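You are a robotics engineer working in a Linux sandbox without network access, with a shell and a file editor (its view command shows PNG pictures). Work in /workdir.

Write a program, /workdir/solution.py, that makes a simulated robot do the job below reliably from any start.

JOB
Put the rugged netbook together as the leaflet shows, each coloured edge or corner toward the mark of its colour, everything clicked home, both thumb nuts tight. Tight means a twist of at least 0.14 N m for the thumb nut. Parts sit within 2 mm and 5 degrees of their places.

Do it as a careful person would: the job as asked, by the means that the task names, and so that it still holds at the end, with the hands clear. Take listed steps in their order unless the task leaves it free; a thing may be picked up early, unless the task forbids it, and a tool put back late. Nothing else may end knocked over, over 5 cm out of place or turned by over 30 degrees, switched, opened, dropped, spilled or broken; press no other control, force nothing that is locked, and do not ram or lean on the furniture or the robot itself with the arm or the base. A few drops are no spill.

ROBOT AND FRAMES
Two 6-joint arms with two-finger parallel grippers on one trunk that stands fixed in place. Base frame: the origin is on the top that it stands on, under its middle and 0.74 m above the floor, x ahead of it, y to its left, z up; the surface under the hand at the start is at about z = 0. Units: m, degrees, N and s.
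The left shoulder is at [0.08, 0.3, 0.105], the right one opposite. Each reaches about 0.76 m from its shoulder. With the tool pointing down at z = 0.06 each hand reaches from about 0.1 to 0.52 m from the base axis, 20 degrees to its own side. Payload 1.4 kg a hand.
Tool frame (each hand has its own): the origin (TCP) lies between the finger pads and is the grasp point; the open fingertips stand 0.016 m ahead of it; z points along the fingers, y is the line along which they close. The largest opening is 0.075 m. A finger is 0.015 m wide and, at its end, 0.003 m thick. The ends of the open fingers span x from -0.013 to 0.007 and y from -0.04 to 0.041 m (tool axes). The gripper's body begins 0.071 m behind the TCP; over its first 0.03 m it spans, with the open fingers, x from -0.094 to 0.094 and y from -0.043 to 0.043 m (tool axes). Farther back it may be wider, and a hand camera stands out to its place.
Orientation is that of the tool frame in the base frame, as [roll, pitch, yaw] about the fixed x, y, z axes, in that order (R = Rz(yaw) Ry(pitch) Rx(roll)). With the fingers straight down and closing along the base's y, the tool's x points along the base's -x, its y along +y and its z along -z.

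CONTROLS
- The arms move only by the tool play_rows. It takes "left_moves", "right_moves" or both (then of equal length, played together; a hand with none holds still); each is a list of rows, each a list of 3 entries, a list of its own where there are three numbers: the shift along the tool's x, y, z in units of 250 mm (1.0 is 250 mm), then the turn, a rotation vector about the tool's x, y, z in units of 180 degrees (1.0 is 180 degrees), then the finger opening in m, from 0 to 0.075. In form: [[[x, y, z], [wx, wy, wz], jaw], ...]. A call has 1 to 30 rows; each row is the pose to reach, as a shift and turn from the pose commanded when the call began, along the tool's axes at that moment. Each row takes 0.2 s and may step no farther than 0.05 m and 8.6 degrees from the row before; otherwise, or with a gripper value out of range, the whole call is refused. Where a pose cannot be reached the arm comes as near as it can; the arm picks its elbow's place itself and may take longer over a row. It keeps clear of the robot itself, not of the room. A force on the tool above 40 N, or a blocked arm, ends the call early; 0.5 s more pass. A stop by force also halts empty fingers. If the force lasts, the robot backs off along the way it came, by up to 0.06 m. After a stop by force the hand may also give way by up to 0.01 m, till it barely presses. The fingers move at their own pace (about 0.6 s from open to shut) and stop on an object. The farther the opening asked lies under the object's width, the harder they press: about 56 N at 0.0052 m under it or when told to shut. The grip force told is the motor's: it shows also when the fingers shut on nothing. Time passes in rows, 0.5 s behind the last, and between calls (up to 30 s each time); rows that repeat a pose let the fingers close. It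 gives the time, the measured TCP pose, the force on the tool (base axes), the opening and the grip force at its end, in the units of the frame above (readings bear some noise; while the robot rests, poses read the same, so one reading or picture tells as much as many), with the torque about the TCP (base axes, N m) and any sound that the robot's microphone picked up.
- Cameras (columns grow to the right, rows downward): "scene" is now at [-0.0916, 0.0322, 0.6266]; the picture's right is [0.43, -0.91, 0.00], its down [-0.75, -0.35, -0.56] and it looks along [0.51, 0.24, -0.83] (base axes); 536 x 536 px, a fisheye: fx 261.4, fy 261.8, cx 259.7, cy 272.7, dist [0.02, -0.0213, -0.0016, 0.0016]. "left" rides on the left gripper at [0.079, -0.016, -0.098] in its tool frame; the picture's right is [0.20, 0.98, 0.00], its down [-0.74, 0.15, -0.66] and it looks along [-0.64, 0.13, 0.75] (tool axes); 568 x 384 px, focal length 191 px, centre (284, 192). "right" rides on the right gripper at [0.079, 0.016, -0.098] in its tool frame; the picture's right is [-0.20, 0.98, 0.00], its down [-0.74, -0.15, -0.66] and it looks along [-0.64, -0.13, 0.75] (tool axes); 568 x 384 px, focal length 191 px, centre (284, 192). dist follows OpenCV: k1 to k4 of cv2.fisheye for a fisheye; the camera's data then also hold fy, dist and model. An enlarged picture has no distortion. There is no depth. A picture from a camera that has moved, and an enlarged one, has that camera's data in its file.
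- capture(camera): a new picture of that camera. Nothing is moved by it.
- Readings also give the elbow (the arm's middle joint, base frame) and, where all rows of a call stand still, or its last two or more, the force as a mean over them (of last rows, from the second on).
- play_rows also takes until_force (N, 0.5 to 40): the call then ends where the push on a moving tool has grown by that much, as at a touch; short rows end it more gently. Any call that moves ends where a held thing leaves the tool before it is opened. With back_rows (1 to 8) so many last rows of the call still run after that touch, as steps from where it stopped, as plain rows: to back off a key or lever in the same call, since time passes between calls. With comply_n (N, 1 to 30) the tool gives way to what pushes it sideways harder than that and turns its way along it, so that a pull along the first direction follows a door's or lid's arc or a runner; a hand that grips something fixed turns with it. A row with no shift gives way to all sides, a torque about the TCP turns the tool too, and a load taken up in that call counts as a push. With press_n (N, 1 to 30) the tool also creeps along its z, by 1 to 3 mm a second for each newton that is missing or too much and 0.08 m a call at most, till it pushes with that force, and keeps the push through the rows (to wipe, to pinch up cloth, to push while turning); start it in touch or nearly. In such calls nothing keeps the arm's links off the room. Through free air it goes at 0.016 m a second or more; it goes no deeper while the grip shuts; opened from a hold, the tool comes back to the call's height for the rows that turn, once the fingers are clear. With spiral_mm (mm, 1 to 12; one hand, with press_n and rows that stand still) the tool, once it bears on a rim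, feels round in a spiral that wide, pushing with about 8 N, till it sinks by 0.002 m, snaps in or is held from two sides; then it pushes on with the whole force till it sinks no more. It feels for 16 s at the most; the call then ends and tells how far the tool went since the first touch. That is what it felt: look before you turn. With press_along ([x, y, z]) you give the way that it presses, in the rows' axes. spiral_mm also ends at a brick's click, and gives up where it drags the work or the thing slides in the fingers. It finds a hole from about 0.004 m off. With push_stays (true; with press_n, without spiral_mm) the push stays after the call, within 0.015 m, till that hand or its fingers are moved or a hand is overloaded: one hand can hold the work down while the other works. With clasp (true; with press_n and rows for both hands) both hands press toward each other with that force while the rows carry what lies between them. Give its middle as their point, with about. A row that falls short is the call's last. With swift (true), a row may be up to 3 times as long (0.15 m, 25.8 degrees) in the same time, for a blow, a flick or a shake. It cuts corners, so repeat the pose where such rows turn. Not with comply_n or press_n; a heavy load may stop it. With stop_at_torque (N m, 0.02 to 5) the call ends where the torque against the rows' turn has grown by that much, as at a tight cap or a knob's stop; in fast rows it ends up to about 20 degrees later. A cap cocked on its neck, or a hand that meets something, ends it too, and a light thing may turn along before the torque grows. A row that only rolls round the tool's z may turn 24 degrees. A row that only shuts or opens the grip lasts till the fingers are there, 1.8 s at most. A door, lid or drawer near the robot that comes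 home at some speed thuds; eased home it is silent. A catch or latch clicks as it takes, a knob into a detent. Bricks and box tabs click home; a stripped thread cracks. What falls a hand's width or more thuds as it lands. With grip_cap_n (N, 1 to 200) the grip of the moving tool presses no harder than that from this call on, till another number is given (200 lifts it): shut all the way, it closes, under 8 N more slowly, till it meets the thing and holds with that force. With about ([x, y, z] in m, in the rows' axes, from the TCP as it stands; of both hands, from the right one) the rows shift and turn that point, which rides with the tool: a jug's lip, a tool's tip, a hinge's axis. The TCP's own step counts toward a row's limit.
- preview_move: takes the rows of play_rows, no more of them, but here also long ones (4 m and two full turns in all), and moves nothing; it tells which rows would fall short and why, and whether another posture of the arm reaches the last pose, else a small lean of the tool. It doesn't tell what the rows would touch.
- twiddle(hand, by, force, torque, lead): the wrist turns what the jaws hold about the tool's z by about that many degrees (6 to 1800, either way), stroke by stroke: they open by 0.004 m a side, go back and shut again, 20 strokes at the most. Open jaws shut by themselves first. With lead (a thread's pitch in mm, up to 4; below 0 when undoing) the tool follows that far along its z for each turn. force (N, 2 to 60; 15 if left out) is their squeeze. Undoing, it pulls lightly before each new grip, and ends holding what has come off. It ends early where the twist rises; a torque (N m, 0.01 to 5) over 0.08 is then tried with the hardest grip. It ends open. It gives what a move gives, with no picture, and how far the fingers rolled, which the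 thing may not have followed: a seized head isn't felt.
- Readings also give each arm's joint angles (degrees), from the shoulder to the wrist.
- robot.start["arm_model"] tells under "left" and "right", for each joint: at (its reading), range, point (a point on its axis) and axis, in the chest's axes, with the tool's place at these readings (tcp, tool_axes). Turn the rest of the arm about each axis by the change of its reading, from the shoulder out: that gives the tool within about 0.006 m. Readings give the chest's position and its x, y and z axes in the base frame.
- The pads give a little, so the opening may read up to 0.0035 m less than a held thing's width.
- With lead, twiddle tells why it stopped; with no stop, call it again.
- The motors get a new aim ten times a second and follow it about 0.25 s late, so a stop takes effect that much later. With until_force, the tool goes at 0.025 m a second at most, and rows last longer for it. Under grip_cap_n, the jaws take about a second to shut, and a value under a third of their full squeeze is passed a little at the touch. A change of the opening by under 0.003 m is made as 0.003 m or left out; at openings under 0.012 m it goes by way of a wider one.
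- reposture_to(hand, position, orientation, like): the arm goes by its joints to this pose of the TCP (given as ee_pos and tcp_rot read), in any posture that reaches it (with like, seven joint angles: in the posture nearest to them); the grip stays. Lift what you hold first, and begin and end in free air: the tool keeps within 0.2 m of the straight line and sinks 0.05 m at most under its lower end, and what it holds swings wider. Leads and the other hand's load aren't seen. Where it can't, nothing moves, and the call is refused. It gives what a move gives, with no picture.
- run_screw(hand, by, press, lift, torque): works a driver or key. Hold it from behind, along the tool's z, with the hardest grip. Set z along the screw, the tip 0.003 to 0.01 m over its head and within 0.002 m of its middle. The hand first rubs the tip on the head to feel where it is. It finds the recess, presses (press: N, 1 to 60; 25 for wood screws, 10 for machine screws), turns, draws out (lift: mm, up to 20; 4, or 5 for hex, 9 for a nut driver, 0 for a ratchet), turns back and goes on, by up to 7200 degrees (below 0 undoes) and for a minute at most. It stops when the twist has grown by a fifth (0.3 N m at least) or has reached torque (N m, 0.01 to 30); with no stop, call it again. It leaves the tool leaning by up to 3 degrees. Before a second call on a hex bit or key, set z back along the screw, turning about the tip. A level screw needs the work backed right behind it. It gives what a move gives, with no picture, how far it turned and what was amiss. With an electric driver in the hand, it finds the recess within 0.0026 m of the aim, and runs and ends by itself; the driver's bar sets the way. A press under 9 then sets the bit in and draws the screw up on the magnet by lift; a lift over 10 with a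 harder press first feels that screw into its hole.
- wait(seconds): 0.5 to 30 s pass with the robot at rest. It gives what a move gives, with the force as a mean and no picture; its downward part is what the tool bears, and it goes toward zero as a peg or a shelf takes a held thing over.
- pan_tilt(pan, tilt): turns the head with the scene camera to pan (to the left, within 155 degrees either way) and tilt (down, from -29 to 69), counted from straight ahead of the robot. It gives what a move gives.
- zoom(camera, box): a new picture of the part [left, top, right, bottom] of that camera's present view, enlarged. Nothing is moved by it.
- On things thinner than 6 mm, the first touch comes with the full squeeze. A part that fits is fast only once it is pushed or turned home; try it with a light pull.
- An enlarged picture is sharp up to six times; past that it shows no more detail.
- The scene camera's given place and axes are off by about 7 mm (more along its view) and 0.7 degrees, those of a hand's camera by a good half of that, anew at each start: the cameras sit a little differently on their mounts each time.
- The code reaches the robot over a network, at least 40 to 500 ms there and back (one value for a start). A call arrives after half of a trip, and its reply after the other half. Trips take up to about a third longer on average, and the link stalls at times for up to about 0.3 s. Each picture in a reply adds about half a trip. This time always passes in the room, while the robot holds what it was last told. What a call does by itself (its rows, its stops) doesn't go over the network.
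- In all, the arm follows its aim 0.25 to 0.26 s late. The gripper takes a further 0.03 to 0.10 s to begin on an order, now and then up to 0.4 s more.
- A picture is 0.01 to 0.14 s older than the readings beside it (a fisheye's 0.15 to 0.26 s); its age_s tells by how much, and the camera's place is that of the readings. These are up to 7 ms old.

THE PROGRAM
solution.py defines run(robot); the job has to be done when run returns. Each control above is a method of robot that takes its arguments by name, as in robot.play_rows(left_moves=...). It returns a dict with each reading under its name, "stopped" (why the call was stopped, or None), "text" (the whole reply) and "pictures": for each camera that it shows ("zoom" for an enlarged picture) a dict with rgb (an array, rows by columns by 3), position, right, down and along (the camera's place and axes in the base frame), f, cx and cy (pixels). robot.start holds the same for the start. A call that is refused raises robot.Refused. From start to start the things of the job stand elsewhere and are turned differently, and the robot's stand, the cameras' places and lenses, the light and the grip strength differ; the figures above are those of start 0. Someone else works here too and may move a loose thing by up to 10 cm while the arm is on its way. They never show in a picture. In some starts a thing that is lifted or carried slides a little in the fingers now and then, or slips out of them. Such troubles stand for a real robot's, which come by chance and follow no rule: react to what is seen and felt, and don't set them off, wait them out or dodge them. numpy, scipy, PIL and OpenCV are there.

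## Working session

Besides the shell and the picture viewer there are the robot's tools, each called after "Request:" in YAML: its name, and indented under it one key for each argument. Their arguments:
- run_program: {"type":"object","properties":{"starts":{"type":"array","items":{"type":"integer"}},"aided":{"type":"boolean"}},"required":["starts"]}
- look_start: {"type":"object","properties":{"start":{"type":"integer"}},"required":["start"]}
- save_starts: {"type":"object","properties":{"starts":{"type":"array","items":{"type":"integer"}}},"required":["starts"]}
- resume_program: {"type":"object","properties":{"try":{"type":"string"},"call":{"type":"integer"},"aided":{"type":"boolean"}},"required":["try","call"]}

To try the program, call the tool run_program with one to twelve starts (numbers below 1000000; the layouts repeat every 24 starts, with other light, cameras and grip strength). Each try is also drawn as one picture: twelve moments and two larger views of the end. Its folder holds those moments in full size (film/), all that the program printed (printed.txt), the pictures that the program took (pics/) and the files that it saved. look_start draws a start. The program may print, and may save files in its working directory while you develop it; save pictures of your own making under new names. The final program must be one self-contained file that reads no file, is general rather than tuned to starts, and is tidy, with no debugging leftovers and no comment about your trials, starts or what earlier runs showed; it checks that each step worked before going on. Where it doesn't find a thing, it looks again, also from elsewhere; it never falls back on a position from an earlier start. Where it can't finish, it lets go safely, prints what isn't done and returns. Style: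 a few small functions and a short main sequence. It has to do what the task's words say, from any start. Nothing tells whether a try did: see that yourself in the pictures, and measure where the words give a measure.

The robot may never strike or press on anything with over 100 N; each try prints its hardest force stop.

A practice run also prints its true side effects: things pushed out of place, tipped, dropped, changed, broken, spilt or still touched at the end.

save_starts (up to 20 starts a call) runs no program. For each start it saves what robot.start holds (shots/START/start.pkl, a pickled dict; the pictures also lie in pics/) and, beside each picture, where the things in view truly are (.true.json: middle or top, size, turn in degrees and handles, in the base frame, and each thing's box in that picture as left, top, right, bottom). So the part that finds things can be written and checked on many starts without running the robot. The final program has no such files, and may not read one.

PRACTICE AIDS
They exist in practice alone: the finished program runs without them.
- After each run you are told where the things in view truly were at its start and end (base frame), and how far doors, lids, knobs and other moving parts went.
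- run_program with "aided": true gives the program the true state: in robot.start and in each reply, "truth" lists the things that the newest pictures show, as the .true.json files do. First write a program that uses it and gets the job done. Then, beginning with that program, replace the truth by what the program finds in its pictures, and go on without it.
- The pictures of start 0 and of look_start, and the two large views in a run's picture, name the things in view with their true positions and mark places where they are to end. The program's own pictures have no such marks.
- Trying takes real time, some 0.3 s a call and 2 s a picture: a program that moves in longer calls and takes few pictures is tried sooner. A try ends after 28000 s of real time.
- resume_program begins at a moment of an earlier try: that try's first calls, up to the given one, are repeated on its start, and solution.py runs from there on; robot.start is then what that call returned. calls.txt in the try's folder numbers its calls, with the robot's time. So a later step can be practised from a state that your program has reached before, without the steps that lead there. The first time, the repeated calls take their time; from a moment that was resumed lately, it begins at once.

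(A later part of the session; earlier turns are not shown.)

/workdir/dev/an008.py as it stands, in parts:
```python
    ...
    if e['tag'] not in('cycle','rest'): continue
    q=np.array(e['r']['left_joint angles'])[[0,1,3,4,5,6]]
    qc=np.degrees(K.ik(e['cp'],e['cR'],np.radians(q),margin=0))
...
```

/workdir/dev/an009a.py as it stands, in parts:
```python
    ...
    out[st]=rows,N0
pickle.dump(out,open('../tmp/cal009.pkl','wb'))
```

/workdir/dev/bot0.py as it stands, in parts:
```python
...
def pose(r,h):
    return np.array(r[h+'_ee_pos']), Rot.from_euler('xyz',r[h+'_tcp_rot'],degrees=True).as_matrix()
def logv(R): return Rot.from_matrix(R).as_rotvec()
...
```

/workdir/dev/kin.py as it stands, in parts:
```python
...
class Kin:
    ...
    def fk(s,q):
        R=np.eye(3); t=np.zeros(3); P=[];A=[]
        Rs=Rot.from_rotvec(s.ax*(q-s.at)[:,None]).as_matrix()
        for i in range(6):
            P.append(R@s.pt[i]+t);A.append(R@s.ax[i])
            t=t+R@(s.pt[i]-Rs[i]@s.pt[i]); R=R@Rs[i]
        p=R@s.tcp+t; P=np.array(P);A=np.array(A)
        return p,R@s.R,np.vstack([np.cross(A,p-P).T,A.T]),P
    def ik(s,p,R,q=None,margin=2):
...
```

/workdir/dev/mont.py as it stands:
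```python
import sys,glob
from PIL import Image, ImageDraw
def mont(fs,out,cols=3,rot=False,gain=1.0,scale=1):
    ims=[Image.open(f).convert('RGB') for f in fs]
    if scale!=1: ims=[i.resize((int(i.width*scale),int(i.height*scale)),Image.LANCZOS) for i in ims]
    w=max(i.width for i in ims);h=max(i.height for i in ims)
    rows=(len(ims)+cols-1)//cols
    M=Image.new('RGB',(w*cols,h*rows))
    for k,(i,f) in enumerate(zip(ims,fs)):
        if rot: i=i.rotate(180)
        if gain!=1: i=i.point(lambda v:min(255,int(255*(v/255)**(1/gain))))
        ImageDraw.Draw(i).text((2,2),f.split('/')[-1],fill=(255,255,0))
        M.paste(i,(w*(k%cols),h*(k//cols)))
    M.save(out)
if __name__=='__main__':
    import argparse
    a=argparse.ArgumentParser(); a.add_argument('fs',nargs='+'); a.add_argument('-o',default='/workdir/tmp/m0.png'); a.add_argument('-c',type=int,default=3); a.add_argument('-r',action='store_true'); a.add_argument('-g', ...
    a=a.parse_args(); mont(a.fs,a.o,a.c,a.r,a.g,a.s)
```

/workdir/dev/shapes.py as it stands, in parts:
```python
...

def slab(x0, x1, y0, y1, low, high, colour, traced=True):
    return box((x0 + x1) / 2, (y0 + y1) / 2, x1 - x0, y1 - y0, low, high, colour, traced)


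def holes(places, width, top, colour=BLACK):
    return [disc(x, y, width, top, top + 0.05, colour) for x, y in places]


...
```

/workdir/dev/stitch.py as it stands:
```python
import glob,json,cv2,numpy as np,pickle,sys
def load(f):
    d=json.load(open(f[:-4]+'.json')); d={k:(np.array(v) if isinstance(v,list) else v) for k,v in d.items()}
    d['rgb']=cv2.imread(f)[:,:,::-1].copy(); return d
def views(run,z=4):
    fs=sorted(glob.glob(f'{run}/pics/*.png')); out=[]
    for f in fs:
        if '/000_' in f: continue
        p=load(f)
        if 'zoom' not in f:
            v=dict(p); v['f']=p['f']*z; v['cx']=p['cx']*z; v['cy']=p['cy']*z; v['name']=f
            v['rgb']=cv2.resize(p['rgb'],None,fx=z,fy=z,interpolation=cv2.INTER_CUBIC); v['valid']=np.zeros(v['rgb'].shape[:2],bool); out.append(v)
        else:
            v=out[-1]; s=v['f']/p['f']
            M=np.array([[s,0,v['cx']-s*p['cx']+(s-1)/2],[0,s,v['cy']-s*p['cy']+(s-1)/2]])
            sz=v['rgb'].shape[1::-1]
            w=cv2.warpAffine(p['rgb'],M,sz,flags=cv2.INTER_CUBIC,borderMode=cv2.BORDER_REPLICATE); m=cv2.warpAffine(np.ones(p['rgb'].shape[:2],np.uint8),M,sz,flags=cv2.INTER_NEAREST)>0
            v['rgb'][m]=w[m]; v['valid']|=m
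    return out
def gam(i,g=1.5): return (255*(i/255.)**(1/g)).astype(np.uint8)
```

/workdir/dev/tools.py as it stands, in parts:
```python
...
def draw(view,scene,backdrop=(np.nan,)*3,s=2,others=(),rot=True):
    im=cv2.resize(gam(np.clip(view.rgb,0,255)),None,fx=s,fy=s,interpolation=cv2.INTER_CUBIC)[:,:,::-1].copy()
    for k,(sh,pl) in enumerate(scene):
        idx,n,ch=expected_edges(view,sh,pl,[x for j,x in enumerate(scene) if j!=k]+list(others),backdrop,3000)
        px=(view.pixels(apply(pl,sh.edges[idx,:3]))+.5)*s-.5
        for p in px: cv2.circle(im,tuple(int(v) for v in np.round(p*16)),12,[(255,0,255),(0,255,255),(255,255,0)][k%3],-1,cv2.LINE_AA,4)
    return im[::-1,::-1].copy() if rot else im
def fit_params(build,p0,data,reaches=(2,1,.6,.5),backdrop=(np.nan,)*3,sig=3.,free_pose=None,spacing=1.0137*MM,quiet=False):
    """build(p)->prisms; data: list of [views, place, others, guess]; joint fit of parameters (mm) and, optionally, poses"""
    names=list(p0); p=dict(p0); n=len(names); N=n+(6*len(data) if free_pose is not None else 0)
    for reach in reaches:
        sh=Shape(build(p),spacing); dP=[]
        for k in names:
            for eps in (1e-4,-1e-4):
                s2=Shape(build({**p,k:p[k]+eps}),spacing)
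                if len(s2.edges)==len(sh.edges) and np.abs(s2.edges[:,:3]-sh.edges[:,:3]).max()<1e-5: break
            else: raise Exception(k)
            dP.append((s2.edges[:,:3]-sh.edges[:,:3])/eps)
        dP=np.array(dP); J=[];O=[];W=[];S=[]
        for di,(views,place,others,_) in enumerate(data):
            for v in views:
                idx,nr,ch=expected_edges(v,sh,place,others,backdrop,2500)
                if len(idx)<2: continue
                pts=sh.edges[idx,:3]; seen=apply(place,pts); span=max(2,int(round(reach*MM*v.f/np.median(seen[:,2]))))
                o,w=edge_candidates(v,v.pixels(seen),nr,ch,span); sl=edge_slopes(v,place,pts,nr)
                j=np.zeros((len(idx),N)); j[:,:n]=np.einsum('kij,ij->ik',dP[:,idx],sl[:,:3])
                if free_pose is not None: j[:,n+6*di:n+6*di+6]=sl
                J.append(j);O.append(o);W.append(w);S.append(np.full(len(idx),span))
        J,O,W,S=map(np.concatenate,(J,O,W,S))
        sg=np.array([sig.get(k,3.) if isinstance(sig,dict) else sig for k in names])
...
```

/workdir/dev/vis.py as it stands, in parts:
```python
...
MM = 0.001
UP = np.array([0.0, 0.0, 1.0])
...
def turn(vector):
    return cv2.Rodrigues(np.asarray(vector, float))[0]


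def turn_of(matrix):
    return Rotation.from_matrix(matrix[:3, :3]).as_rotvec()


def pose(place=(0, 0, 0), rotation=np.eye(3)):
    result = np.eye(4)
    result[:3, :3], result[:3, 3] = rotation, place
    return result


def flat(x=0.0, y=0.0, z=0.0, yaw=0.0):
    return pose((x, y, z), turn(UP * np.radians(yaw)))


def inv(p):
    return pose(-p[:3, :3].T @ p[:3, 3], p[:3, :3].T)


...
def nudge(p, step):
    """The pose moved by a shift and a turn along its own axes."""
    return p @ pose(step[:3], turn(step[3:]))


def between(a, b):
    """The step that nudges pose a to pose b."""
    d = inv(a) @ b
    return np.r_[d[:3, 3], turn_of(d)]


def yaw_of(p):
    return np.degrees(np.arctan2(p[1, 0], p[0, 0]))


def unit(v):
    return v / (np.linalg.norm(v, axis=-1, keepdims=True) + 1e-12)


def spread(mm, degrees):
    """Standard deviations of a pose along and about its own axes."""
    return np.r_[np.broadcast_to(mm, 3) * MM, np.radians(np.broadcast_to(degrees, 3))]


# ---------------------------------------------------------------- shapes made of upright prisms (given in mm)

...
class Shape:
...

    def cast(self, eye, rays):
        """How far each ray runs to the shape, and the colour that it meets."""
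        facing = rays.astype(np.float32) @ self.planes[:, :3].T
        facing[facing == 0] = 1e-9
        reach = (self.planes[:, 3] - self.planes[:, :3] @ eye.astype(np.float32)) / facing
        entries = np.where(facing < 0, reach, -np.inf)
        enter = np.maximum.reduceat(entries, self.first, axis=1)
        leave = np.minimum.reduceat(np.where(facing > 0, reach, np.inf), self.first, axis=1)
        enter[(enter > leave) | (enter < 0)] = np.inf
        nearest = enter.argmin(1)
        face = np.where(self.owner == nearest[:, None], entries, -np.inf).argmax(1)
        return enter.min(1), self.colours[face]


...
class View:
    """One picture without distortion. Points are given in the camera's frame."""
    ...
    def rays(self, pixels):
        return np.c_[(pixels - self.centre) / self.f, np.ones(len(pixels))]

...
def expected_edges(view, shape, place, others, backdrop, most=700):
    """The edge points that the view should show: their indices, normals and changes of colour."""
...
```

```bash
cd /workdir/dev; cat > an009b.py <<'E'
from tools import *
from shapes import *
from kin import Kin,Rot
from scipy.optimize import least_squares
np.set_printoptions(precision=2,suppress=True,linewidth=200)
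D=pickle.load(open('../tmp/cal009.pkl','rb'))
def rd(r,h): return pose(r[h+'_ee_pos'],Rot.from_euler('xyz',r[h+'_tcp_rot'],degrees=True).as_matrix())
for st,(rows,N0) in D.items():
    s=pickle.load(open(f'../runs/009_start{st}/start.pkl','rb'))
    K={h:Kin(s,h) for h in('left','right')}
    rows=[r for r in rows if r['share']>.6]
    for r in rows:
        h=r['h']; q=np.radians(np.array(r['r'][h+'_joint angles'])[[0,1,3,4,5,6]])
        T=rd(r['r'],h); p,R,J,P=K[h].fk(q); r['fkerr']=between(T,pose(p,R))
        r['q']=K[h].ik(T[:3,3],T[:3,:3],q,margin=-3); r['mount']=inv(T)@r['told']; r['P']=P;r['J']=J
        r['lag']=r['q']-K[h].ik(r['cp'],r['cR'],q,margin=-3)
    print('start',st,'fk err',np.abs([r['fkerr'] for r in rows]).max(0)*[1e3,1e3,1e3,57,57,57],'mount sd',np.std([r['mount'][:3,3] for r in rows if r['h']=='left'],0)*1e3)
    for h in K: 
        lg=np.degrees([r['lag'] for r in rows if r['h']==h]); print(' lag',h,lg.max(0),lg.min(0))
    for name,use in (('offs+mount',[1,1,0,0,0]),('+flex',[1,1,1,0,0]),('+flex+backlash',[1,1,1,1,0]),('+all+scale',[1,1,1,1,1])):
        sig=np.r_[[np.radians(1.5)]*6,spread(3,.4),[np.radians(3)]*3,[np.radians(.2)]*6,[.01]*6]*np.repeat(np.array(use)+1e-6,[6,6,3,6,6])
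        def res(x,show=False):
            N=N0@flat(*(x[:3]*.02),x[3]*2); out=[x[4:],x[:2]*.3,x[2:4]*.5]; E=[]
            for r in rows:
                a=x[4:].reshape(2,-1)[int(r['h']=='right')]*sig
                P=r['P']; tip=P[5]; rad=lambda i,j: np.linalg.norm(P[i,:2]-P[0,:2])*np.sign(1)-np.linalg.norm(P[j,:2]-P[0,:2])
                lev=np.array([rad(3,1)*.6+rad(2,1)*.4,rad(3,2),rad(5,3)])/.3
                q=r['q']+a[:6]+np.r_[0,a[12:15]*lev,0,0]+a[15:21]*np.tanh(r['lag']/.005)+a[21:27]*(r['q']-K[r['h']].at)
                p,R,_,_=K[r['h']].fk(q)
                C=nudge(pose(p,R)@r['mount'],a[6:12])
                e=between(r['place'],inv(C)@N); E.append(e)
                out.append(np.linalg.solve(np.linalg.cholesky(r['cov']+np.diag(spread(.3,.08)**2)),e))
            if show: print('  ',name,'rms',np.sqrt(np.mean(np.square(E),0))*[1e3,1e3,1e3,57,57,57],'N',N[:3,3]*1e3,'%.2f'%yaw_of(N))
            return np.concatenate(out)
        o=least_squares(res,np.zeros(4+2*len(sig)),max_nfev=6); res(o.x,True)
        if use[3] and not use[4] or use[4]:
          for a in o.x[4:].reshape(2,-1)*sig: print('      off',np.degrees(a[:6]),'mnt',a[6:9]*1e3,np.degrees(a[9:12]),'flex',np.degrees(a[12:15]),'bl',np.degrees(a[15:21]),'sc',a[21:]*100)
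E
time python an009b.py
```

```text
start 0 fk err [0.43 0.65 0.67 0.12 0.12 0.1 ] mount sd [0.53 1.04 0.59]
 lag left [0.54 1.49 1.29 2.15 1.32 2.96] [-0.48 -0.9  -1.35 -1.65 -1.13 -2.39]
 lag right [0.1  1.63 2.22 1.22 1.98 2.46] [-0.41 -1.92 -1.27 -1.72 -1.32 -2.8 ]
   offs+mount rms [1.16 1.28 0.79 0.25 0.24 0.23] N [290.52 146.15  22.3 ] -90.69
   +flex rms [1.25 1.08 0.82 0.17 0.2  0.24] N [292.02 146.23  18.57] -90.60
   +flex+backlash rms [0.95 0.68 0.67 0.23 0.12 0.11] N [294.04 145.53  16.37] -90.38
      off [ 0.56  1.38  0.38 -1.97  0.41 -0.58] mnt [-4.06 -3.37  4.55] [-0.2  -0.41 -0.05] flex [-0.82 -0.35  1.13] bl [ 0.17  0.01 -0.02  0.04  0.13  0.21] sc [ 0. -0.  0.  0.  0. -0.]
      off [-1.04  0.26 -0.06 -0.53  2.57  0.23] mnt [ 3.74  3.76 -2.13] [ 0.05  0.16 -0.09] flex [-0.43  3.39 -3.26] bl [ 0.01 -0.08 -0.09  0.33  0.12  0.13] sc [-0.  0.  0. -0. -0. -0.]
   +all+scale rms [0.67 0.43 0.47 0.19 0.12 0.11] N [291.93 146.18  22.23] -90.42
      off [ 0.42  0.41 -1.32 -0.67  0.4  -0.57] mnt [-4.11 -2.78  4.12] [-0.17 -0.39 -0.02] flex [ 0.41  0.13 -0.54] bl [0.18 0.04 0.04 0.1  0.15 0.24] sc [0.76 0.81 2.21 0.43 0.58 0.02]
      off [-1.32 -0.94 -0.02  1.25  2.55  0.68] mnt [ 3.23  1.98 -1.41] [ 0.03  0.11 -0.06] flex [ 1.02  1.1  -0.84] bl [ 0.04 -0.02 -0.11  0.17  0.08  0.17] sc [ 1.13  0.22  2.15  0.95 -0.28  0.17]
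start 1 fk err [0.41 0.56 0.39 0.13 0.1  0.1 ] mount sd [1.15 2.66 1.27]
 lag left [0.71 1.28 1.57 2.28 1.   3.18] [-1.07 -0.93 -1.3  -1.64 -1.53 -3.15]
 lag right [0.69 1.56 2.36 2.8  1.69 3.27] [-0.5  -1.8  -1.36 -2.9  -1.42 -2.87]
   offs+mount rms [0.66 1.2  0.86 0.34 0.2  0.29] N [230.81 203.62  25.35] -89.30
   +flex rms [0.61 1.01 0.82 0.34 0.14 0.28] N [232.47 204.87  18.58] -89.35
   +flex+backlash rms [0.58 0.63 0.61 0.23 0.1  0.11] N [234.16 205.36  21.73] -88.97
      off [-0.74  0.97 -0.46  2.33  2.03 -1.05] mnt [ -2.94  -7.04 -13.3 ] [-0.21 -0.38 -0.03] flex [-1.15 -0.35  3.49] bl [ 0.2   0.02 -0.02  0.06  0.13  0.11] sc [ 0.  0.  0. -0. -0. -0.]
      off [ 0.74  0.23 -1.1  -0.05  0.15 -1.24] mnt [-1.3   1.56 -3.5 ] [0.08 0.1  0.  ] flex [ 0.59  1.4  -5.69] bl [0.13 0.07 0.   0.4  0.07 0.25] sc [ 0. -0.  0.  0. -0.  0.]
   +all+scale rms [0.42 0.33 0.58 0.23 0.08 0.12] N [232.78 202.81  21.79] -89.23
      off [-0.13  1.01 -1.13  2.59  2.01 -0.68] mnt [ -3.29  -7.4  -12.95] [-0.19 -0.37 -0.01] flex [-0.73 -0.2   2.94] bl [0.22 0.07 0.02 0.1  0.12 0.11] sc [ 0.2   0.82  1.18  0.96 -0.86 -0.02]
      off [-0.37 -0.86 -0.77  0.42  0.08 -0.85] mnt [-1.1  -0.82 -1.06] [-0.06  0.07 -0.12] flex [ 1.03  1.28 -2.42] bl [0.18 0.09 0.02 0.29 0.09 0.26] sc [ 1.75  0.74  0.74 -0.   -0.68  0.33]
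start 2 fk err [0.46 0.58 0.6  0.08 0.1  0.1 ] mount sd [0.77 2.84 0.88]
 lag left [0.49 0.83 1.36 2.34 1.07 3.06] [-0.63 -0.94 -1.15 -1.64 -1.15 -3.96]
 lag right [0.38 1.56 1.39 1.92 1.32 2.67] [-0.35 -1.51 -1.51 -1.85 -1.28 -2.73]
   offs+mount rms [0.64 0.91 0.57 0.17 0.22 0.19] N [235.41 199.22  25.84] -90.52
   +flex rms [0.61 0.79 0.5  0.21 0.2  0.19] N [235.99 198.63  19.57] -90.63
   +flex+backlash rms [0.5  0.6  0.49 0.21 0.19 0.12] N [236.06 197.33  18.41] -90.64
      off [ 0.82  1.25 -0.59  0.77  0.35 -0.82] mnt [ 0.81 -7.92 -9.94] [0.04 0.16 0.21] flex [-1.28 -0.27  1.63] bl [ 0.2  -0.03 -0.03  0.05  0.16  0.1 ] sc [-0.  0.  0.  0.  0. -0.]
      off [-0.71 -2.21 -0.13 -0.01 -1.14  2.17] mnt [-3.07  1.59  2.67] [ 0.03 -0.58 -0.15] flex [1.12 2.36 2.18] bl [ 0.03  0.02 -0.02  0.03 -0.11  0.13] sc [-0. -0.  0.  0. -0.  0.]
   +all+scale rms [0.42 0.42 0.39 0.15 0.19 0.14] N [235.49 197.77  21.08] -90.51
      off [ 0.67  0.88 -1.87  1.55  0.33 -0.83] mnt [ 0.8  -8.27 -9.54] [0.07 0.16 0.2 ] flex [-0.36 -0.01  2.19] bl [0.23 0.03 0.02 0.05 0.16 0.07] sc [ 0.32  0.9   1.51  0.54 -0.38 -0.1 ]
      off [-1.87 -2.2  -0.11  0.81 -1.05  2.2 ] mnt [-3.06  1.61  3.64] [-0.15 -0.48 -0.17] flex [1.13 1.53 1.83] bl [ 0.15  0.02 -0.02  0.04  0.05  0.12] sc [ 1.94  0.59  0.74 -0.17  0.15  0.08]
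start 4 fk err [0.46 0.59 0.5  0.1  0.08 0.11] mount sd [1.1  2.31 1.38]
 lag left [0.73 1.93 2.26 2.41 1.43 2.89] [-0.81 -1.35 -1.35 -1.87 -1.22 -2.58]
 lag right [0.59 1.98 1.73 1.9  1.56 3.  ] [-0.41 -1.36 -1.43 -1.65 -1.69 -2.97]
   offs+mount rms [1.04 1.17 0.63 0.19 0.19 0.2 ] N [286.94  53.03  15.42] -89.04
   +flex rms [1.02 1.11 0.67 0.22 0.15 0.2 ] N [287.91  53.42  12.36] -88.99
   +flex+backlash rms [0.81 0.75 0.55 0.18 0.15 0.08] N [289.49  53.25  14.14] -88.96
      off [-0.71  0.3   2.5  -1.78  0.86 -0.63] mnt [-1.6  -1.26  2.01] [-0.2  -0.39 -0.07] flex [-0.23 -0.26  1.28] bl [ 0.17 -0.02 -0.08  0.01  0.08  0.1 ] sc [ 0. -0.  0.  0.  0.  0.]
      off [ 0.49  0.96  1.5  -2.83  1.15 -2.2 ] mnt [-0.87  0.9   2.28] [-0.25  0.02  0.11] flex [-0.26  0.1   1.74] bl [ 0.17  0.05 -0.05 -0.06  0.21  0.11] sc [-0. -0. -0.  0. -0. -0.]
   +all+scale rms [0.45 0.41 0.34 0.14 0.13 0.12] N [288.06  52.67  20.15] -89.16
      off [-0.82 -0.87 -0.1   0.13  0.9  -0.67] mnt [-1.61 -2.54  3.14] [-0.22 -0.39 -0.1 ] flex [1.34 0.43 0.62] bl [0.19 0.07 0.08 0.06 0.14 0.1 ] sc [ 0.83  0.2   2.29  0.56  0.86 -0.03]
      off [-0.08 -0.4  -0.07 -1.19  1.11 -1.82] mnt [-0.85  0.29  2.45] [-0.18  0.   -0.03] flex [1.21 0.16 1.16] bl [ 0.18  0.14  0.07 -0.01  0.19  0.1 ] sc [ 1.29  0.19  1.8   0.48  0.7  -0.08]
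real	1m8.633s
user	1m16.579s
sys	0m0.128s
```

```bash
cd /workdir/dev; cat > an009c.py <<'E'
from tools import *
from kin import Kin,Rot
np.set_printoptions(precision=2,suppress=True,linewidth=200)
D=pickle.load(open('../tmp/cal009.pkl','rb'))
def rd(r,h): return pose(r[h+'_ee_pos'],Rot.from_euler('xyz',r[h+'_tcp_rot'],degrees=True).as_matrix())
for st in (1,):
  rows=D[st][0]
  s=pickle.load(open(f'../runs/009_start{st}/start.pkl','rb'))
  for h in ('left','right'):
    m0=inv(rd(s,h))@View(s['pictures'][h]).told; print(m0[:3,3]*1e3,np.degrees(turn_of(m0)))
    for r in rows:
      if r['h']==h:
        m=inv(rd(r['r'],h))@r['told']; print(h,m[:3,3]*1e3,np.degrees(turn_of(m@inv(m0))),r['r'][h+'_joint angles'][-1])
for st in range(20):
  s=pickle.load(open(f'../shots/{st}/start.pkl','rb'))
  print(st,end=' ')
  for h in ('left','right'):
    m0=inv(rd(s,h))@View(s['pictures'][h]).told; print(m0[:3,3]*1e3,np.degrees(turn_of(m0)),s['pictures'][h]['f'],end=' ')
  print(np.array(s['pictures']['scene']['position']), s['arm_model']['left']['point'][0],s['chest position'])
E
python an009c.py
```

```text
[ 76.75 -16.21 -96.02] [-34.38 -28.    74.71]
left [ 75.15 -14.45 -93.77] [-0.24 -0.89  0.54] -18.9
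left [ 78.84 -13.72 -96.45] [0.84 0.13 1.65] -64.5
left [ 78.15 -13.77 -98.  ] [0.07 0.54 0.9 ] -85.5
left [ 76.61 -18.52 -95.36] [ 0.03 -0.04 -1.14] 11.9
left [ 76.91 -12.73 -96.14] [-0.    0.03  1.24] -30.3
left [ 74.85 -17.2  -92.87] [-0.19 -0.83 -0.88] -23.4
left [ 78.1  -13.64 -96.53] [0.33 0.21 1.15] -81.4
left [ 76.33 -18.72 -95.94] [-0.08 -0.2  -1.41] -20.9
left [ 76.44 -19.87 -96.27] [-0.01  0.05 -1.95] 60.6
left [ 76.65 -13.45 -95.28] [-0.03 -0.23  1.13] 26.2
left [ 77.88 -12.09 -96.17] [0.1  0.05 1.63] -81.8
left [ 76.42 -18.54 -95.8 ] [-0.02  0.08 -1.36] -19.0
[ 78.11  16.59 -97.95] [-29.57 -36.25  96.79]
right [ 78.16  14.83 -97.39] [ 0.01  0.01 -0.75] -47.6
right [ 79.09  15.04 -98.96] [0.43 0.57 0.03] -49.2
right [ 76.9   19.34 -97.39] [ 0.08 -0.26  1.72] -8.9
right [ 78.63  12.42 -97.81] [-0.24 -0.28 -1.84] -44.4
right [  79.75   17.26 -101.49] [-0.33  1.07 -0.09] -48.8
right [ 76.46  15.94 -94.58] [ 0.14 -0.95  0.44] -42.2
right [ 78.66  15.2  -99.03] [ 0.13  0.16 -0.2 ] -47.0
right [ 79.24  16.12 -98.78] [-0.71  0.51 -0.51] -60.0
right [ 75.82  15.24 -95.24] [ 0.76 -0.9   0.74] -45.8
right [ 77.53  18.69 -98.19] [0.36 0.17 1.46] 26.0
right [ 78.43  13.74 -97.96] [ 0.11  0.02 -0.97] -16.4
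right [ 76.82  19.47 -97.2 ] [-0.03 -0.37  1.24] 44.5
0 [ 78.77 -16.99 -97.46] [-34.3  -27.97  74.63] 191.0 [ 78.41  15.42 -98.12] [-29.54 -36.25  96.7 ] 191.0 [-0.09  0.03  0.63] [0.06, 0.3, -0.0409] [0.0001, -0.0, 0.1048]
1 [ 76.75 -16.21 -96.02] [-34.38 -28.    74.71] 191.0 [ 78.11  16.59 -97.95] [-29.57 -36.25  96.79] 191.0 [-0.1   0.02  0.62] [0.06, 0.3, -0.0409] [0.0001, -0.0001, 0.105]
2 [ 79.15 -16.71 -97.2 ] [-34.32 -27.97  74.61] 191.0 [ 79.84  15.57 -97.1 ] [-29.53 -36.21  96.74] 191.0 [-0.1   0.04  0.63] [0.06, 0.3, -0.0409] [-0.0002, -0.0001, 0.1048]
3 [ 79.46 -16.57 -97.34] [-34.33 -27.97  74.54] 191.0 [ 79.03  15.16 -98.15] [-29.53 -36.24  96.76] 191.0 [-0.08  0.01  0.63] [0.06, 0.3, -0.0409] [-0.0, -0.0001, 0.1049]
4 [ 79.01 -15.68 -97.25] [-34.37 -27.96  74.71] 191.0 [ 79.21  16.47 -98.21] [-29.47 -36.18  96.77] 191.0 [-0.09  0.01  0.62] [0.06, 0.3, -0.0409] [-0.0001, -0.0, 0.1049]
5 [ 77.72 -16.47 -97.29] [-34.31 -28.04  74.69] 191.0 [ 77.74  16.97 -98.26] [-29.49 -36.36  96.86] 191.0 [-0.08  0.01  0.64] [0.06, 0.3, -0.0409] [0.0001, 0.0001, 0.1051]
6 [ 78.15 -16.01 -96.71] [-34.31 -27.9   74.61] 191.0 [ 77.92  16.86 -97.16] [-29.39 -36.16  96.82] 191.0 [-0.07 -0.01  0.64] [0.06, 0.3, -0.0409] [-0.0, -0.0001, 0.1048]
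7 [ 77.83 -16.19 -97.25] [-34.4  -28.04  74.77] 191.0 [ 77.97  16.83 -98.25] [-29.48 -36.37  96.92] 191.0 [-0.07  0.03  0.65] [0.06, 0.3, -0.0409] [0.0001, 0.0, 0.105]
8 [ 78.7  -15.52 -97.35] [-34.35 -27.86  74.77] 191.0 [ 79.06  16.72 -98.  ] [-29.45 -36.15  96.83] 191.0 [-0.09  0.04  0.63] [0.06, 0.3, -0.0409] [-0.0001, 0.0001, 0.1049]
9 [ 78.94 -17.12 -97.26] [-34.31 -27.93  74.63] 191.0 [ 78.29  15.67 -98.  ] [-29.5  -36.21  96.81] 191.0 [-0.07  0.02  0.64] [0.06, 0.3, -0.0409] [-0.0, 0.0001, 0.105]
10 [ 78.1  -15.56 -97.39] [-34.29 -27.92  74.65] 191.0 [ 79.06  16.6  -97.82] [-29.46 -36.28  96.75] 191.0 [-0.09  0.04  0.63] [0.06, 0.3, -0.0409] [-0.0001, -0.0002, 0.1049]
11 [ 78.32 -17.01 -97.35] [-34.36 -27.94  74.78] 191.0 [ 78.23  16.17 -97.97] [-29.44 -36.15  96.91] 191.0 [-0.07  0.02  0.66] [0.06, 0.3, -0.0409] [-0.0001, 0.0001, 0.105]
12 [ 77.89 -16.71 -97.03] [-34.33 -27.95  74.74] 191.0 [ 77.91  16.24 -98.21] [-29.47 -36.22  96.82] 191.0 [-0.08  0.03  0.64] [0.06, 0.3, -0.0409] [-0.0, 0.0001, 0.105]
13 [ 78.3  -15.69 -97.3 ] [-34.31 -27.93  74.71] 191.0 [ 78.85  16.63 -98.41] [-29.43 -36.11  96.83] 191.0 [-0.07  0.04  0.65] [0.06, 0.3, -0.0409] [-0.0, -0.0, 0.105]
14 [ 78.79 -16.82 -97.33] [-34.32 -27.98  74.61] 191.0 [ 78.23  15.7  -98.2 ] [-29.55 -36.24  96.77] 191.0 [-0.08  0.04  0.65] [0.06, 0.3, -0.0409] [-0.0, 0.0, 0.105]
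15 [ 79.38 -16.82 -97.39] [-34.43 -27.96  74.65] 191.0 [ 78.53  15.47 -98.27] [-29.53 -36.23  96.78] 191.0 [-0.07  0.01  0.65] [0.06, 0.3, -0.0409] [0.0, -0.0, 0.105]
16 [ 77.86 -16.39 -97.47] [-34.34 -28.04  74.78] 191.0 [ 77.91  16.57 -97.93] [-29.47 -36.32  96.85] 191.0 [-0.1   0.03  0.62] [0.06, 0.3, -0.0409] [0.0, -0.0001, 0.1051]
17 [ 79.16 -16.05 -97.44] [-34.33 -27.94  74.63] 191.0 [ 79.15  16.03 -97.75] [-29.5  -36.26  96.81] 191.0 [-0.11  0.05  0.62] [0.06, 0.3, -0.0409] [-0.0002, -0.0, 0.1051]
18 [ 79.08 -15.69 -97.47] [-34.31 -28.07  74.71] 191.0 [ 79.13  16.52 -97.9 ] [-29.48 -36.27  96.95] 191.0 [-0.09  0.03  0.62] [0.06, 0.3, -0.0409] [0.0003, 0.0001, 0.1049]
19 [ 77.96 -16.52 -97.3 ] [-34.34 -28.01  74.68] 191.0 [ 78.05  16.47 -97.97] [-29.43 -36.23  96.89] 191.0 [-0.11  0.04  0.62] [0.06, 0.3, -0.0409] [-0.0002, 0.0001, 0.1049]
```

```bash
cd /workdir/dev; python - <<'E'
import re
s=open('vis.py').read()
old=s[s.index("# ---------------------------------------------------------------- shapes made"):s.index("    def cast(self")]
new='''# ---------------------------------------------------------------- shapes made of convex blocks (given in mm)

def block(lower, upper, low, high, colour, traced=True):
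    """A convex block between two level polygons. The edges of traced blocks are looked for in pictures."""
    rings = [np.c_[np.array(ring, float), np.full(len(ring), z)] * MM for ring, z in ((lower, low), (upper, high))]
    return *rings, np.array(colour, float), traced


def prism(corners, low, high, colour, traced=True):
    return block(corners, corners, low, high, colour, traced)


def oblong(x0, x1, y0, y1):
    return np.array([[x0, y0], [x1, y0], [x1, y1], [x0, y1]])


def slab(x0, x1, y0, y1, low, high, colour, traced=True):
    return prism(oblong(x0, x1, y0, y1), low, high, colour, traced)


def box(x, y, width, depth, low, high, colour, traced=True):
    return slab(x - width / 2, x + width / 2, y - depth / 2, y + depth / 2, low, high, colour, traced)


def disc(x, y, width, low, high, colour, traced=True, depth=None):
    angles = np.arange(20) * np.pi / 10
    radii = np.array([width, depth or width]) / 2 * 1.008
    return prism(np.c_[np.cos(angles), np.sin(angles)] * radii + [x, y], low, high, colour, traced)


class Shape:
    """Convex blocks, kept as bounding planes and as points along their edges."""

    def __init__(self, blocks, spacing=1.5 * MM):
        self.blocks = blocks
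        planes, colours, edges, self.first = [], [], [], []
        for lower, upper, colour, traced in blocks:
            low, high = lower[0, 2], upper[0, 2]
            along_lower, along_upper = np.roll(lower, -1, 0) - lower, np.roll(upper, -1, 0) - upper
            out = unit(np.cross(along_lower, upper - lower))
            self.first.append(len(planes))
            planes += [[0, 0, 1, high], [0, 0, -1, -low], *np.c_[out, (out * lower).sum(1)]]
            colours += [colour] + [0.6 * colour] * (len(lower) + 1)
            for i in range(len(lower) if traced else 0):
                lines = [(upper[i], along_upper[i], UP, out[i], 0)]
                if high - low > 0.6 * MM:
                    lines += [(lower[i], along_lower[i], -UP, out[i], 0),
                              (lower[i], upper[i] - lower[i], out[i - 1], out[i], len(lower) > 8)]
                for origin, run, one, other, smooth in lines:
                    count = max(1, int(np.linalg.norm(run) / spacing))
                    points = origin + np.arange(1, count + 1)[:, None] / (count + 1) * run
                    edges.append(np.c_[points, np.tile([*unit(run), *one, *other, smooth], (count, 1))])
        self.planes, self.colours = np.array(planes, np.float32), np.array(colours)
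        self.owner = np.searchsorted(self.first, np.arange(len(planes)), 'right') - 1
        self.edges = np.concatenate([np.zeros((0, 13)), *edges])
        self.corners = np.concatenate([ring for b in blocks for ring in b[:2]])

'''
s=s.replace(old,new); open('vis.py','w').write(s)
s=open('shapes.py').read()
i=s.index("def slab"); j=s.index("def holes"); s=s[:i]+s[j:]; open('shapes.py','w').write(s)
E
cat > fing0.py <<'E'
from tools import *
from shapes import *
np.set_printoptions(precision=2,suppress=True,linewidth=200)
L=pickle.load(open('../runs/008_start0/log.pkl','rb'))
M={'left':pose(np.array([79,-16,-98])*MM,turn(np.radians([-34.33,-27.97,74.68]))),'right':pose(np.array([79,16,-98])*MM,turn(np.radians([-29.5,-36.24,96.8])))}
F=[e for e in L if e['tag']=='finger']
print([e['r'][e['h']+'_width'] for e in F])
def ray(e,u,v):
    w=View(e['zoom']); return M[e['h']][:3,:3]@w.rays(np.array([[567-u,383-v]],float))[0]
def tri(h,obs):
    A=[];b=[]
    for e,u,v,sg in obs:
        r=unit(ray(e,u,v)); P=np.eye(3)-np.outer(r,r); A.append(P); b.append(P@(M[h][:3,3]-[0,sg*e['r'][h+'_width']/2,0]))
    return np.linalg.lstsq(np.vstack(A),np.concatenate(b),rcond=None)[0]*1e3
print('L tip a',tri('left',[(F[0],95,238,1),(F[1],148,246,1),(F[2],200,255,1),(F[3],257,265,1)]))
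print('L tip b',tri('left',[(F[0],440,296,-1),(F[1],383,287,-1),(F[2],326,277,-1),(F[3],267,267,-1)]))
print('L kink b',tri('left',[(F[0],510,220,-1),(F[1],436,210,-1),(F[3],305,178,-1)]))
print('R tip a',tri('right',[(F[4],140,311,1),(F[5],196,302,1),(F[6],251,292,1),(F[7],304,282,1)]))
print('R tip b',tri('right',[(F[4],465,254,-1),(F[5],415,262,-1),(F[6],365,272,-1),(F[7],312,281,-1)]))
print('R kink a',tri('right',[(F[4],80,243,1),(F[5],144,233,1),(F[6],212,222,1),(F[7],279,212,1)]))
print('R kink b',tri('right',[(F[4],492,184,-1),(F[5],460,186,-1),(F[6],406,194,-1),(F[7],344,202,-1)]))
print('R back corner b',tri('right',[(F[4],443,221,-1),(F[5],393,228,-1),(F[6],348,236,-1)]))
E
python fing0.py; python mont.py -r -g 1.6 -c 2 -s 1.5 ../runs/008_start0/pics/{002_left,015_right,118_zoom,123_zoom}.png
```

```text
[0.075, 0.05, 0.025, 0.0, 0.075, 0.05, 0.025, 0.0]
L tip a [11.41  4.68  5.27]
L tip b [10.23  2.3   6.91]
L kink b [  8.01  -4.44 -18.98]
R tip a [ 9.33 -2.59 14.61]
R tip b [ 9.87 -4.36 13.72]
R kink a [  9.84   3.44 -13.08]
R kink b [ -1.33 -15.29   1.82]
R back corner b [-2.03 -3.63 15.3 ]
```

View /workdir/tmp/m0.png

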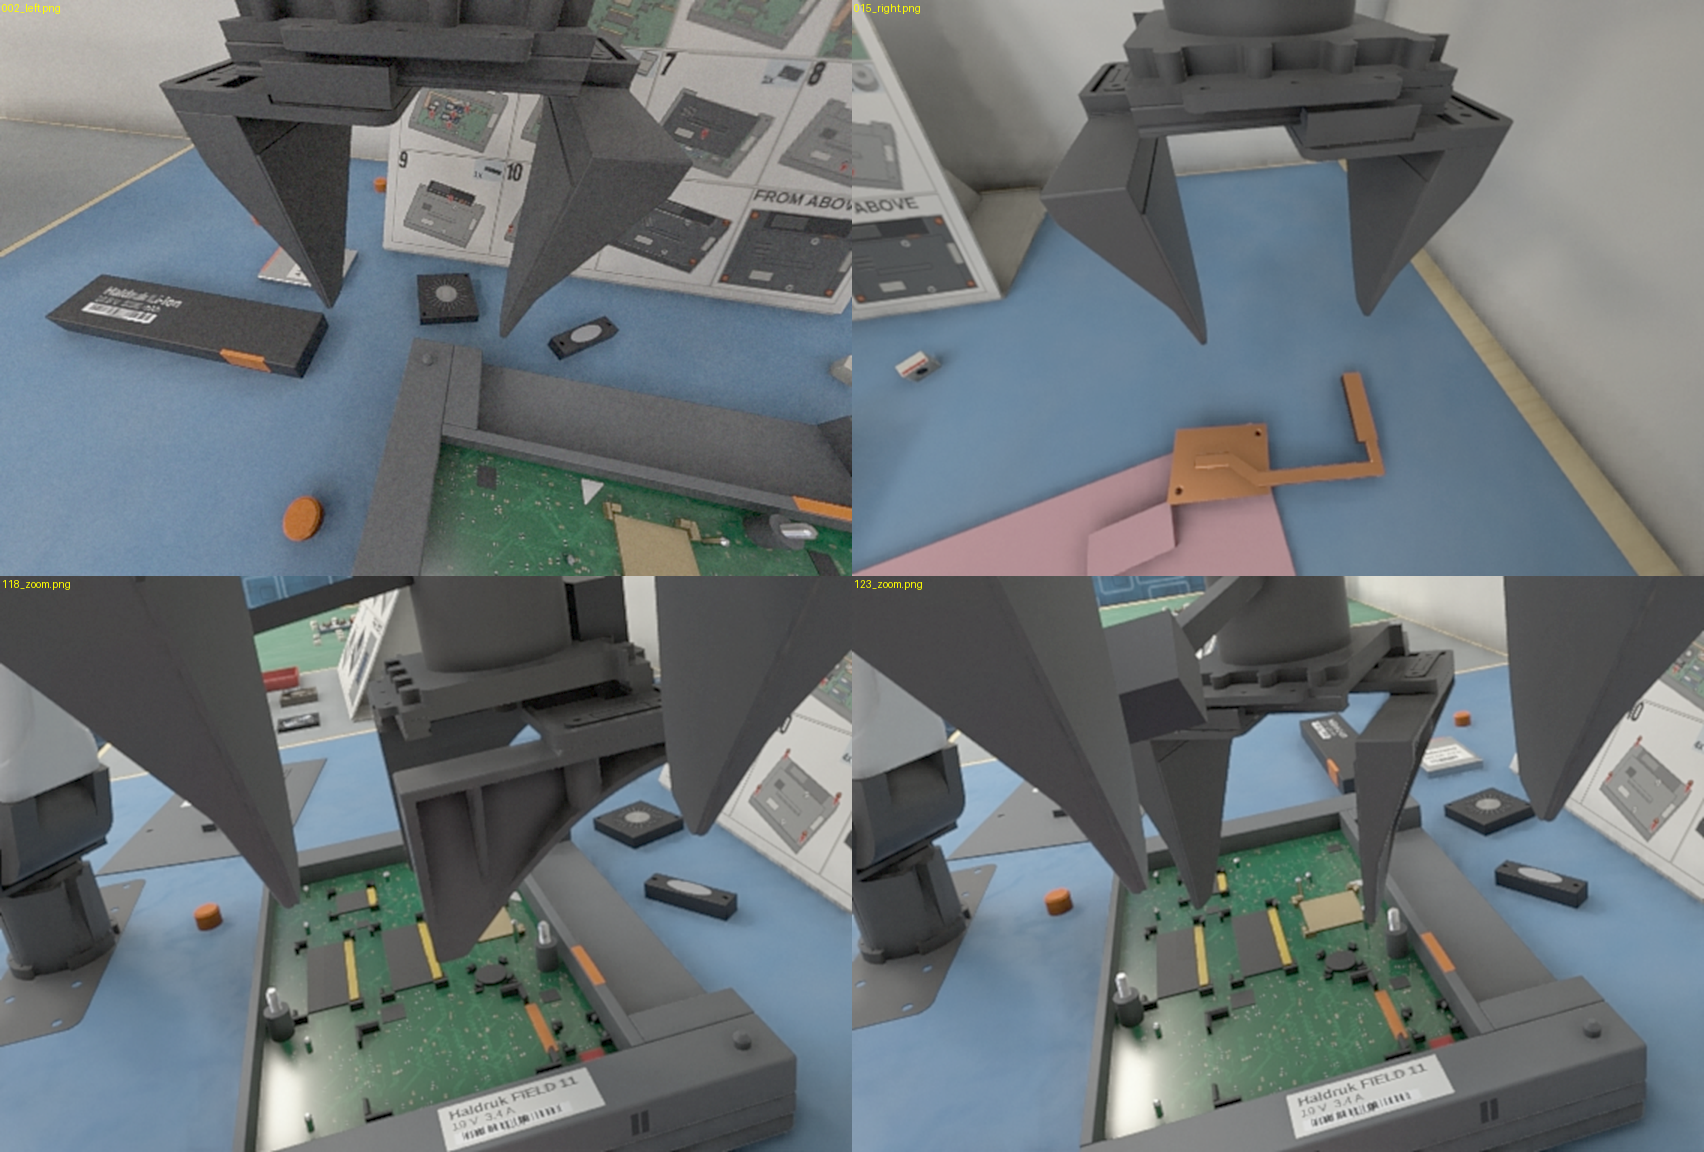

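```bash
cd /workdir/dev; python - <<'E'
s=open('tools.py').read()
old=s[s.index("        sh=Shape(build(p),spacing); dP=[]"):s.index("                idx,nr,ch=expected_edges(v,sh,place")]
new='''        cache={}
        def shape_for(arg):
            if arg not in cache:
                bl=(lambda p:build(p)) if arg is None else (lambda p:build(p,arg))
                sh=Shape(bl(p),spacing); dP=[]
                for k in names:
                    for eps in (1e-4,-1e-4):
                        s2=Shape(bl({**p,k:p[k]+eps}),spacing)
                        if len(s2.edges)==len(sh.edges) and np.abs(s2.edges[:,:3]-sh.edges[:,:3]).max()<1e-5: break
                    else: raise Exception(k)
                    dP.append((s2.edges[:,:3]-sh.edges[:,:3])/eps)
                cache[arg]=sh,np.array(dP)
            return cache[arg]
        J=[];O=[];W=[];S=[]
        for di,(views,place,others,_) in enumerate(data):
            for v in views:
                sh,dP=shape_for(getattr(v,'arg',None))
'''
s=s.replace(old,new); open('tools.py','w').write(s)
E
cat > fing1.py <<'E'
from tools import *
from shapes import *
from kin import Rot
np.set_printoptions(precision=2,suppress=True,linewidth=200)
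L=pickle.load(open('../runs/008_start0/log.pkl','rb'))
M={'left':pose(np.array([79,-16,-98])*MM,turn(np.radians([-34.33,-27.97,74.68]))),'right':pose(np.array([79,16,-98])*MM,turn(np.radians([-29.5,-36.24,96.8])))}
F=[e for e in L if e['tag']=='finger']
def build(p,w):
    lv=[(16,7,p['xb0'],0,p['yo0']),(p['z1'],p['xf1'],p['xb1'],p['yi1'],p['yo1']),(-42,p['xf2'],p['xb2'],p['yi2'],p['yo2'])]
    out=[]
    for sg in(1,-1):
        R=[oblong(xb,xf,*sorted([sg*(w/2+yi),sg*(w/2+yo)])) for z,xf,xb,yi,yo in lv]
        out+=[block(R[1],R[0],lv[1][0],lv[0][0],(60,60,60)),block(R[2],R[1],lv[2][0],lv[1][0],(60,60,60))]
    return out
p=dict(xb0=-5,yo0=2.2,z1=-10,xf1=7.5,xb1=-20,yi1=.2,yo1=6.5,xf2=9,xb2=-42,yi2=1.2,yo2=22)
data=[]
for h,d in(('left',[-3.8,-3.5,10]),('right',[-2.6,3.5,1.8])):
    vs=[]
    for e in F:
        if e['h']==h:
            v=View(e['zoom']); v.arg=e['r'][h+'_width']*1e3; vs.append(v)
    g=inv(pose(np.array(d)*MM)@M[h]); data.append([vs,g,[],g])
if __name__=='__main__':
  def show():
    ims=[draw(v,[(Shape(build(p,v.arg),MM),d[1])],s=1) for d in data for v in d[0]]
    cv2.imwrite('../tmp/m0.png',np.vstack([np.hstack(ims[i:i+3]+[ims[0]*0]*(3-len(ims[i:i+3]))) for i in range(0,8,3)]))
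  p=fit_params(build,p,data,reaches=(3,2,1.5,1,.6,.5),free_pose=spread(5,.4),sig=5.)
  for d,h in zip(data,M): print(h,(inv(d[1])[:3,3]-M[h][:3,3])*1e3,np.degrees(turn_of(inv(d[1])@inv(M[h]))))
  show()
E
python fing1.py
```

```text
xb0=-5.12(±0.4) yo0=2.95 z1=-10.77(±0.3) xf1=7.17(±0.2) xb1=-28.29(±0.4) yi1=0.77 yo1=7.56 xf2=7.30(±0.3) xb2=-54.56(±1.1) yi2=2.72 yo2=20.47 | share 0.79 n 1859
left [-3.02 -3.01  9.31] [ 0.24 -0.16  0.57]
right [-0.92  3.    0.32] [-0.2  -0.2  -0.25]
```

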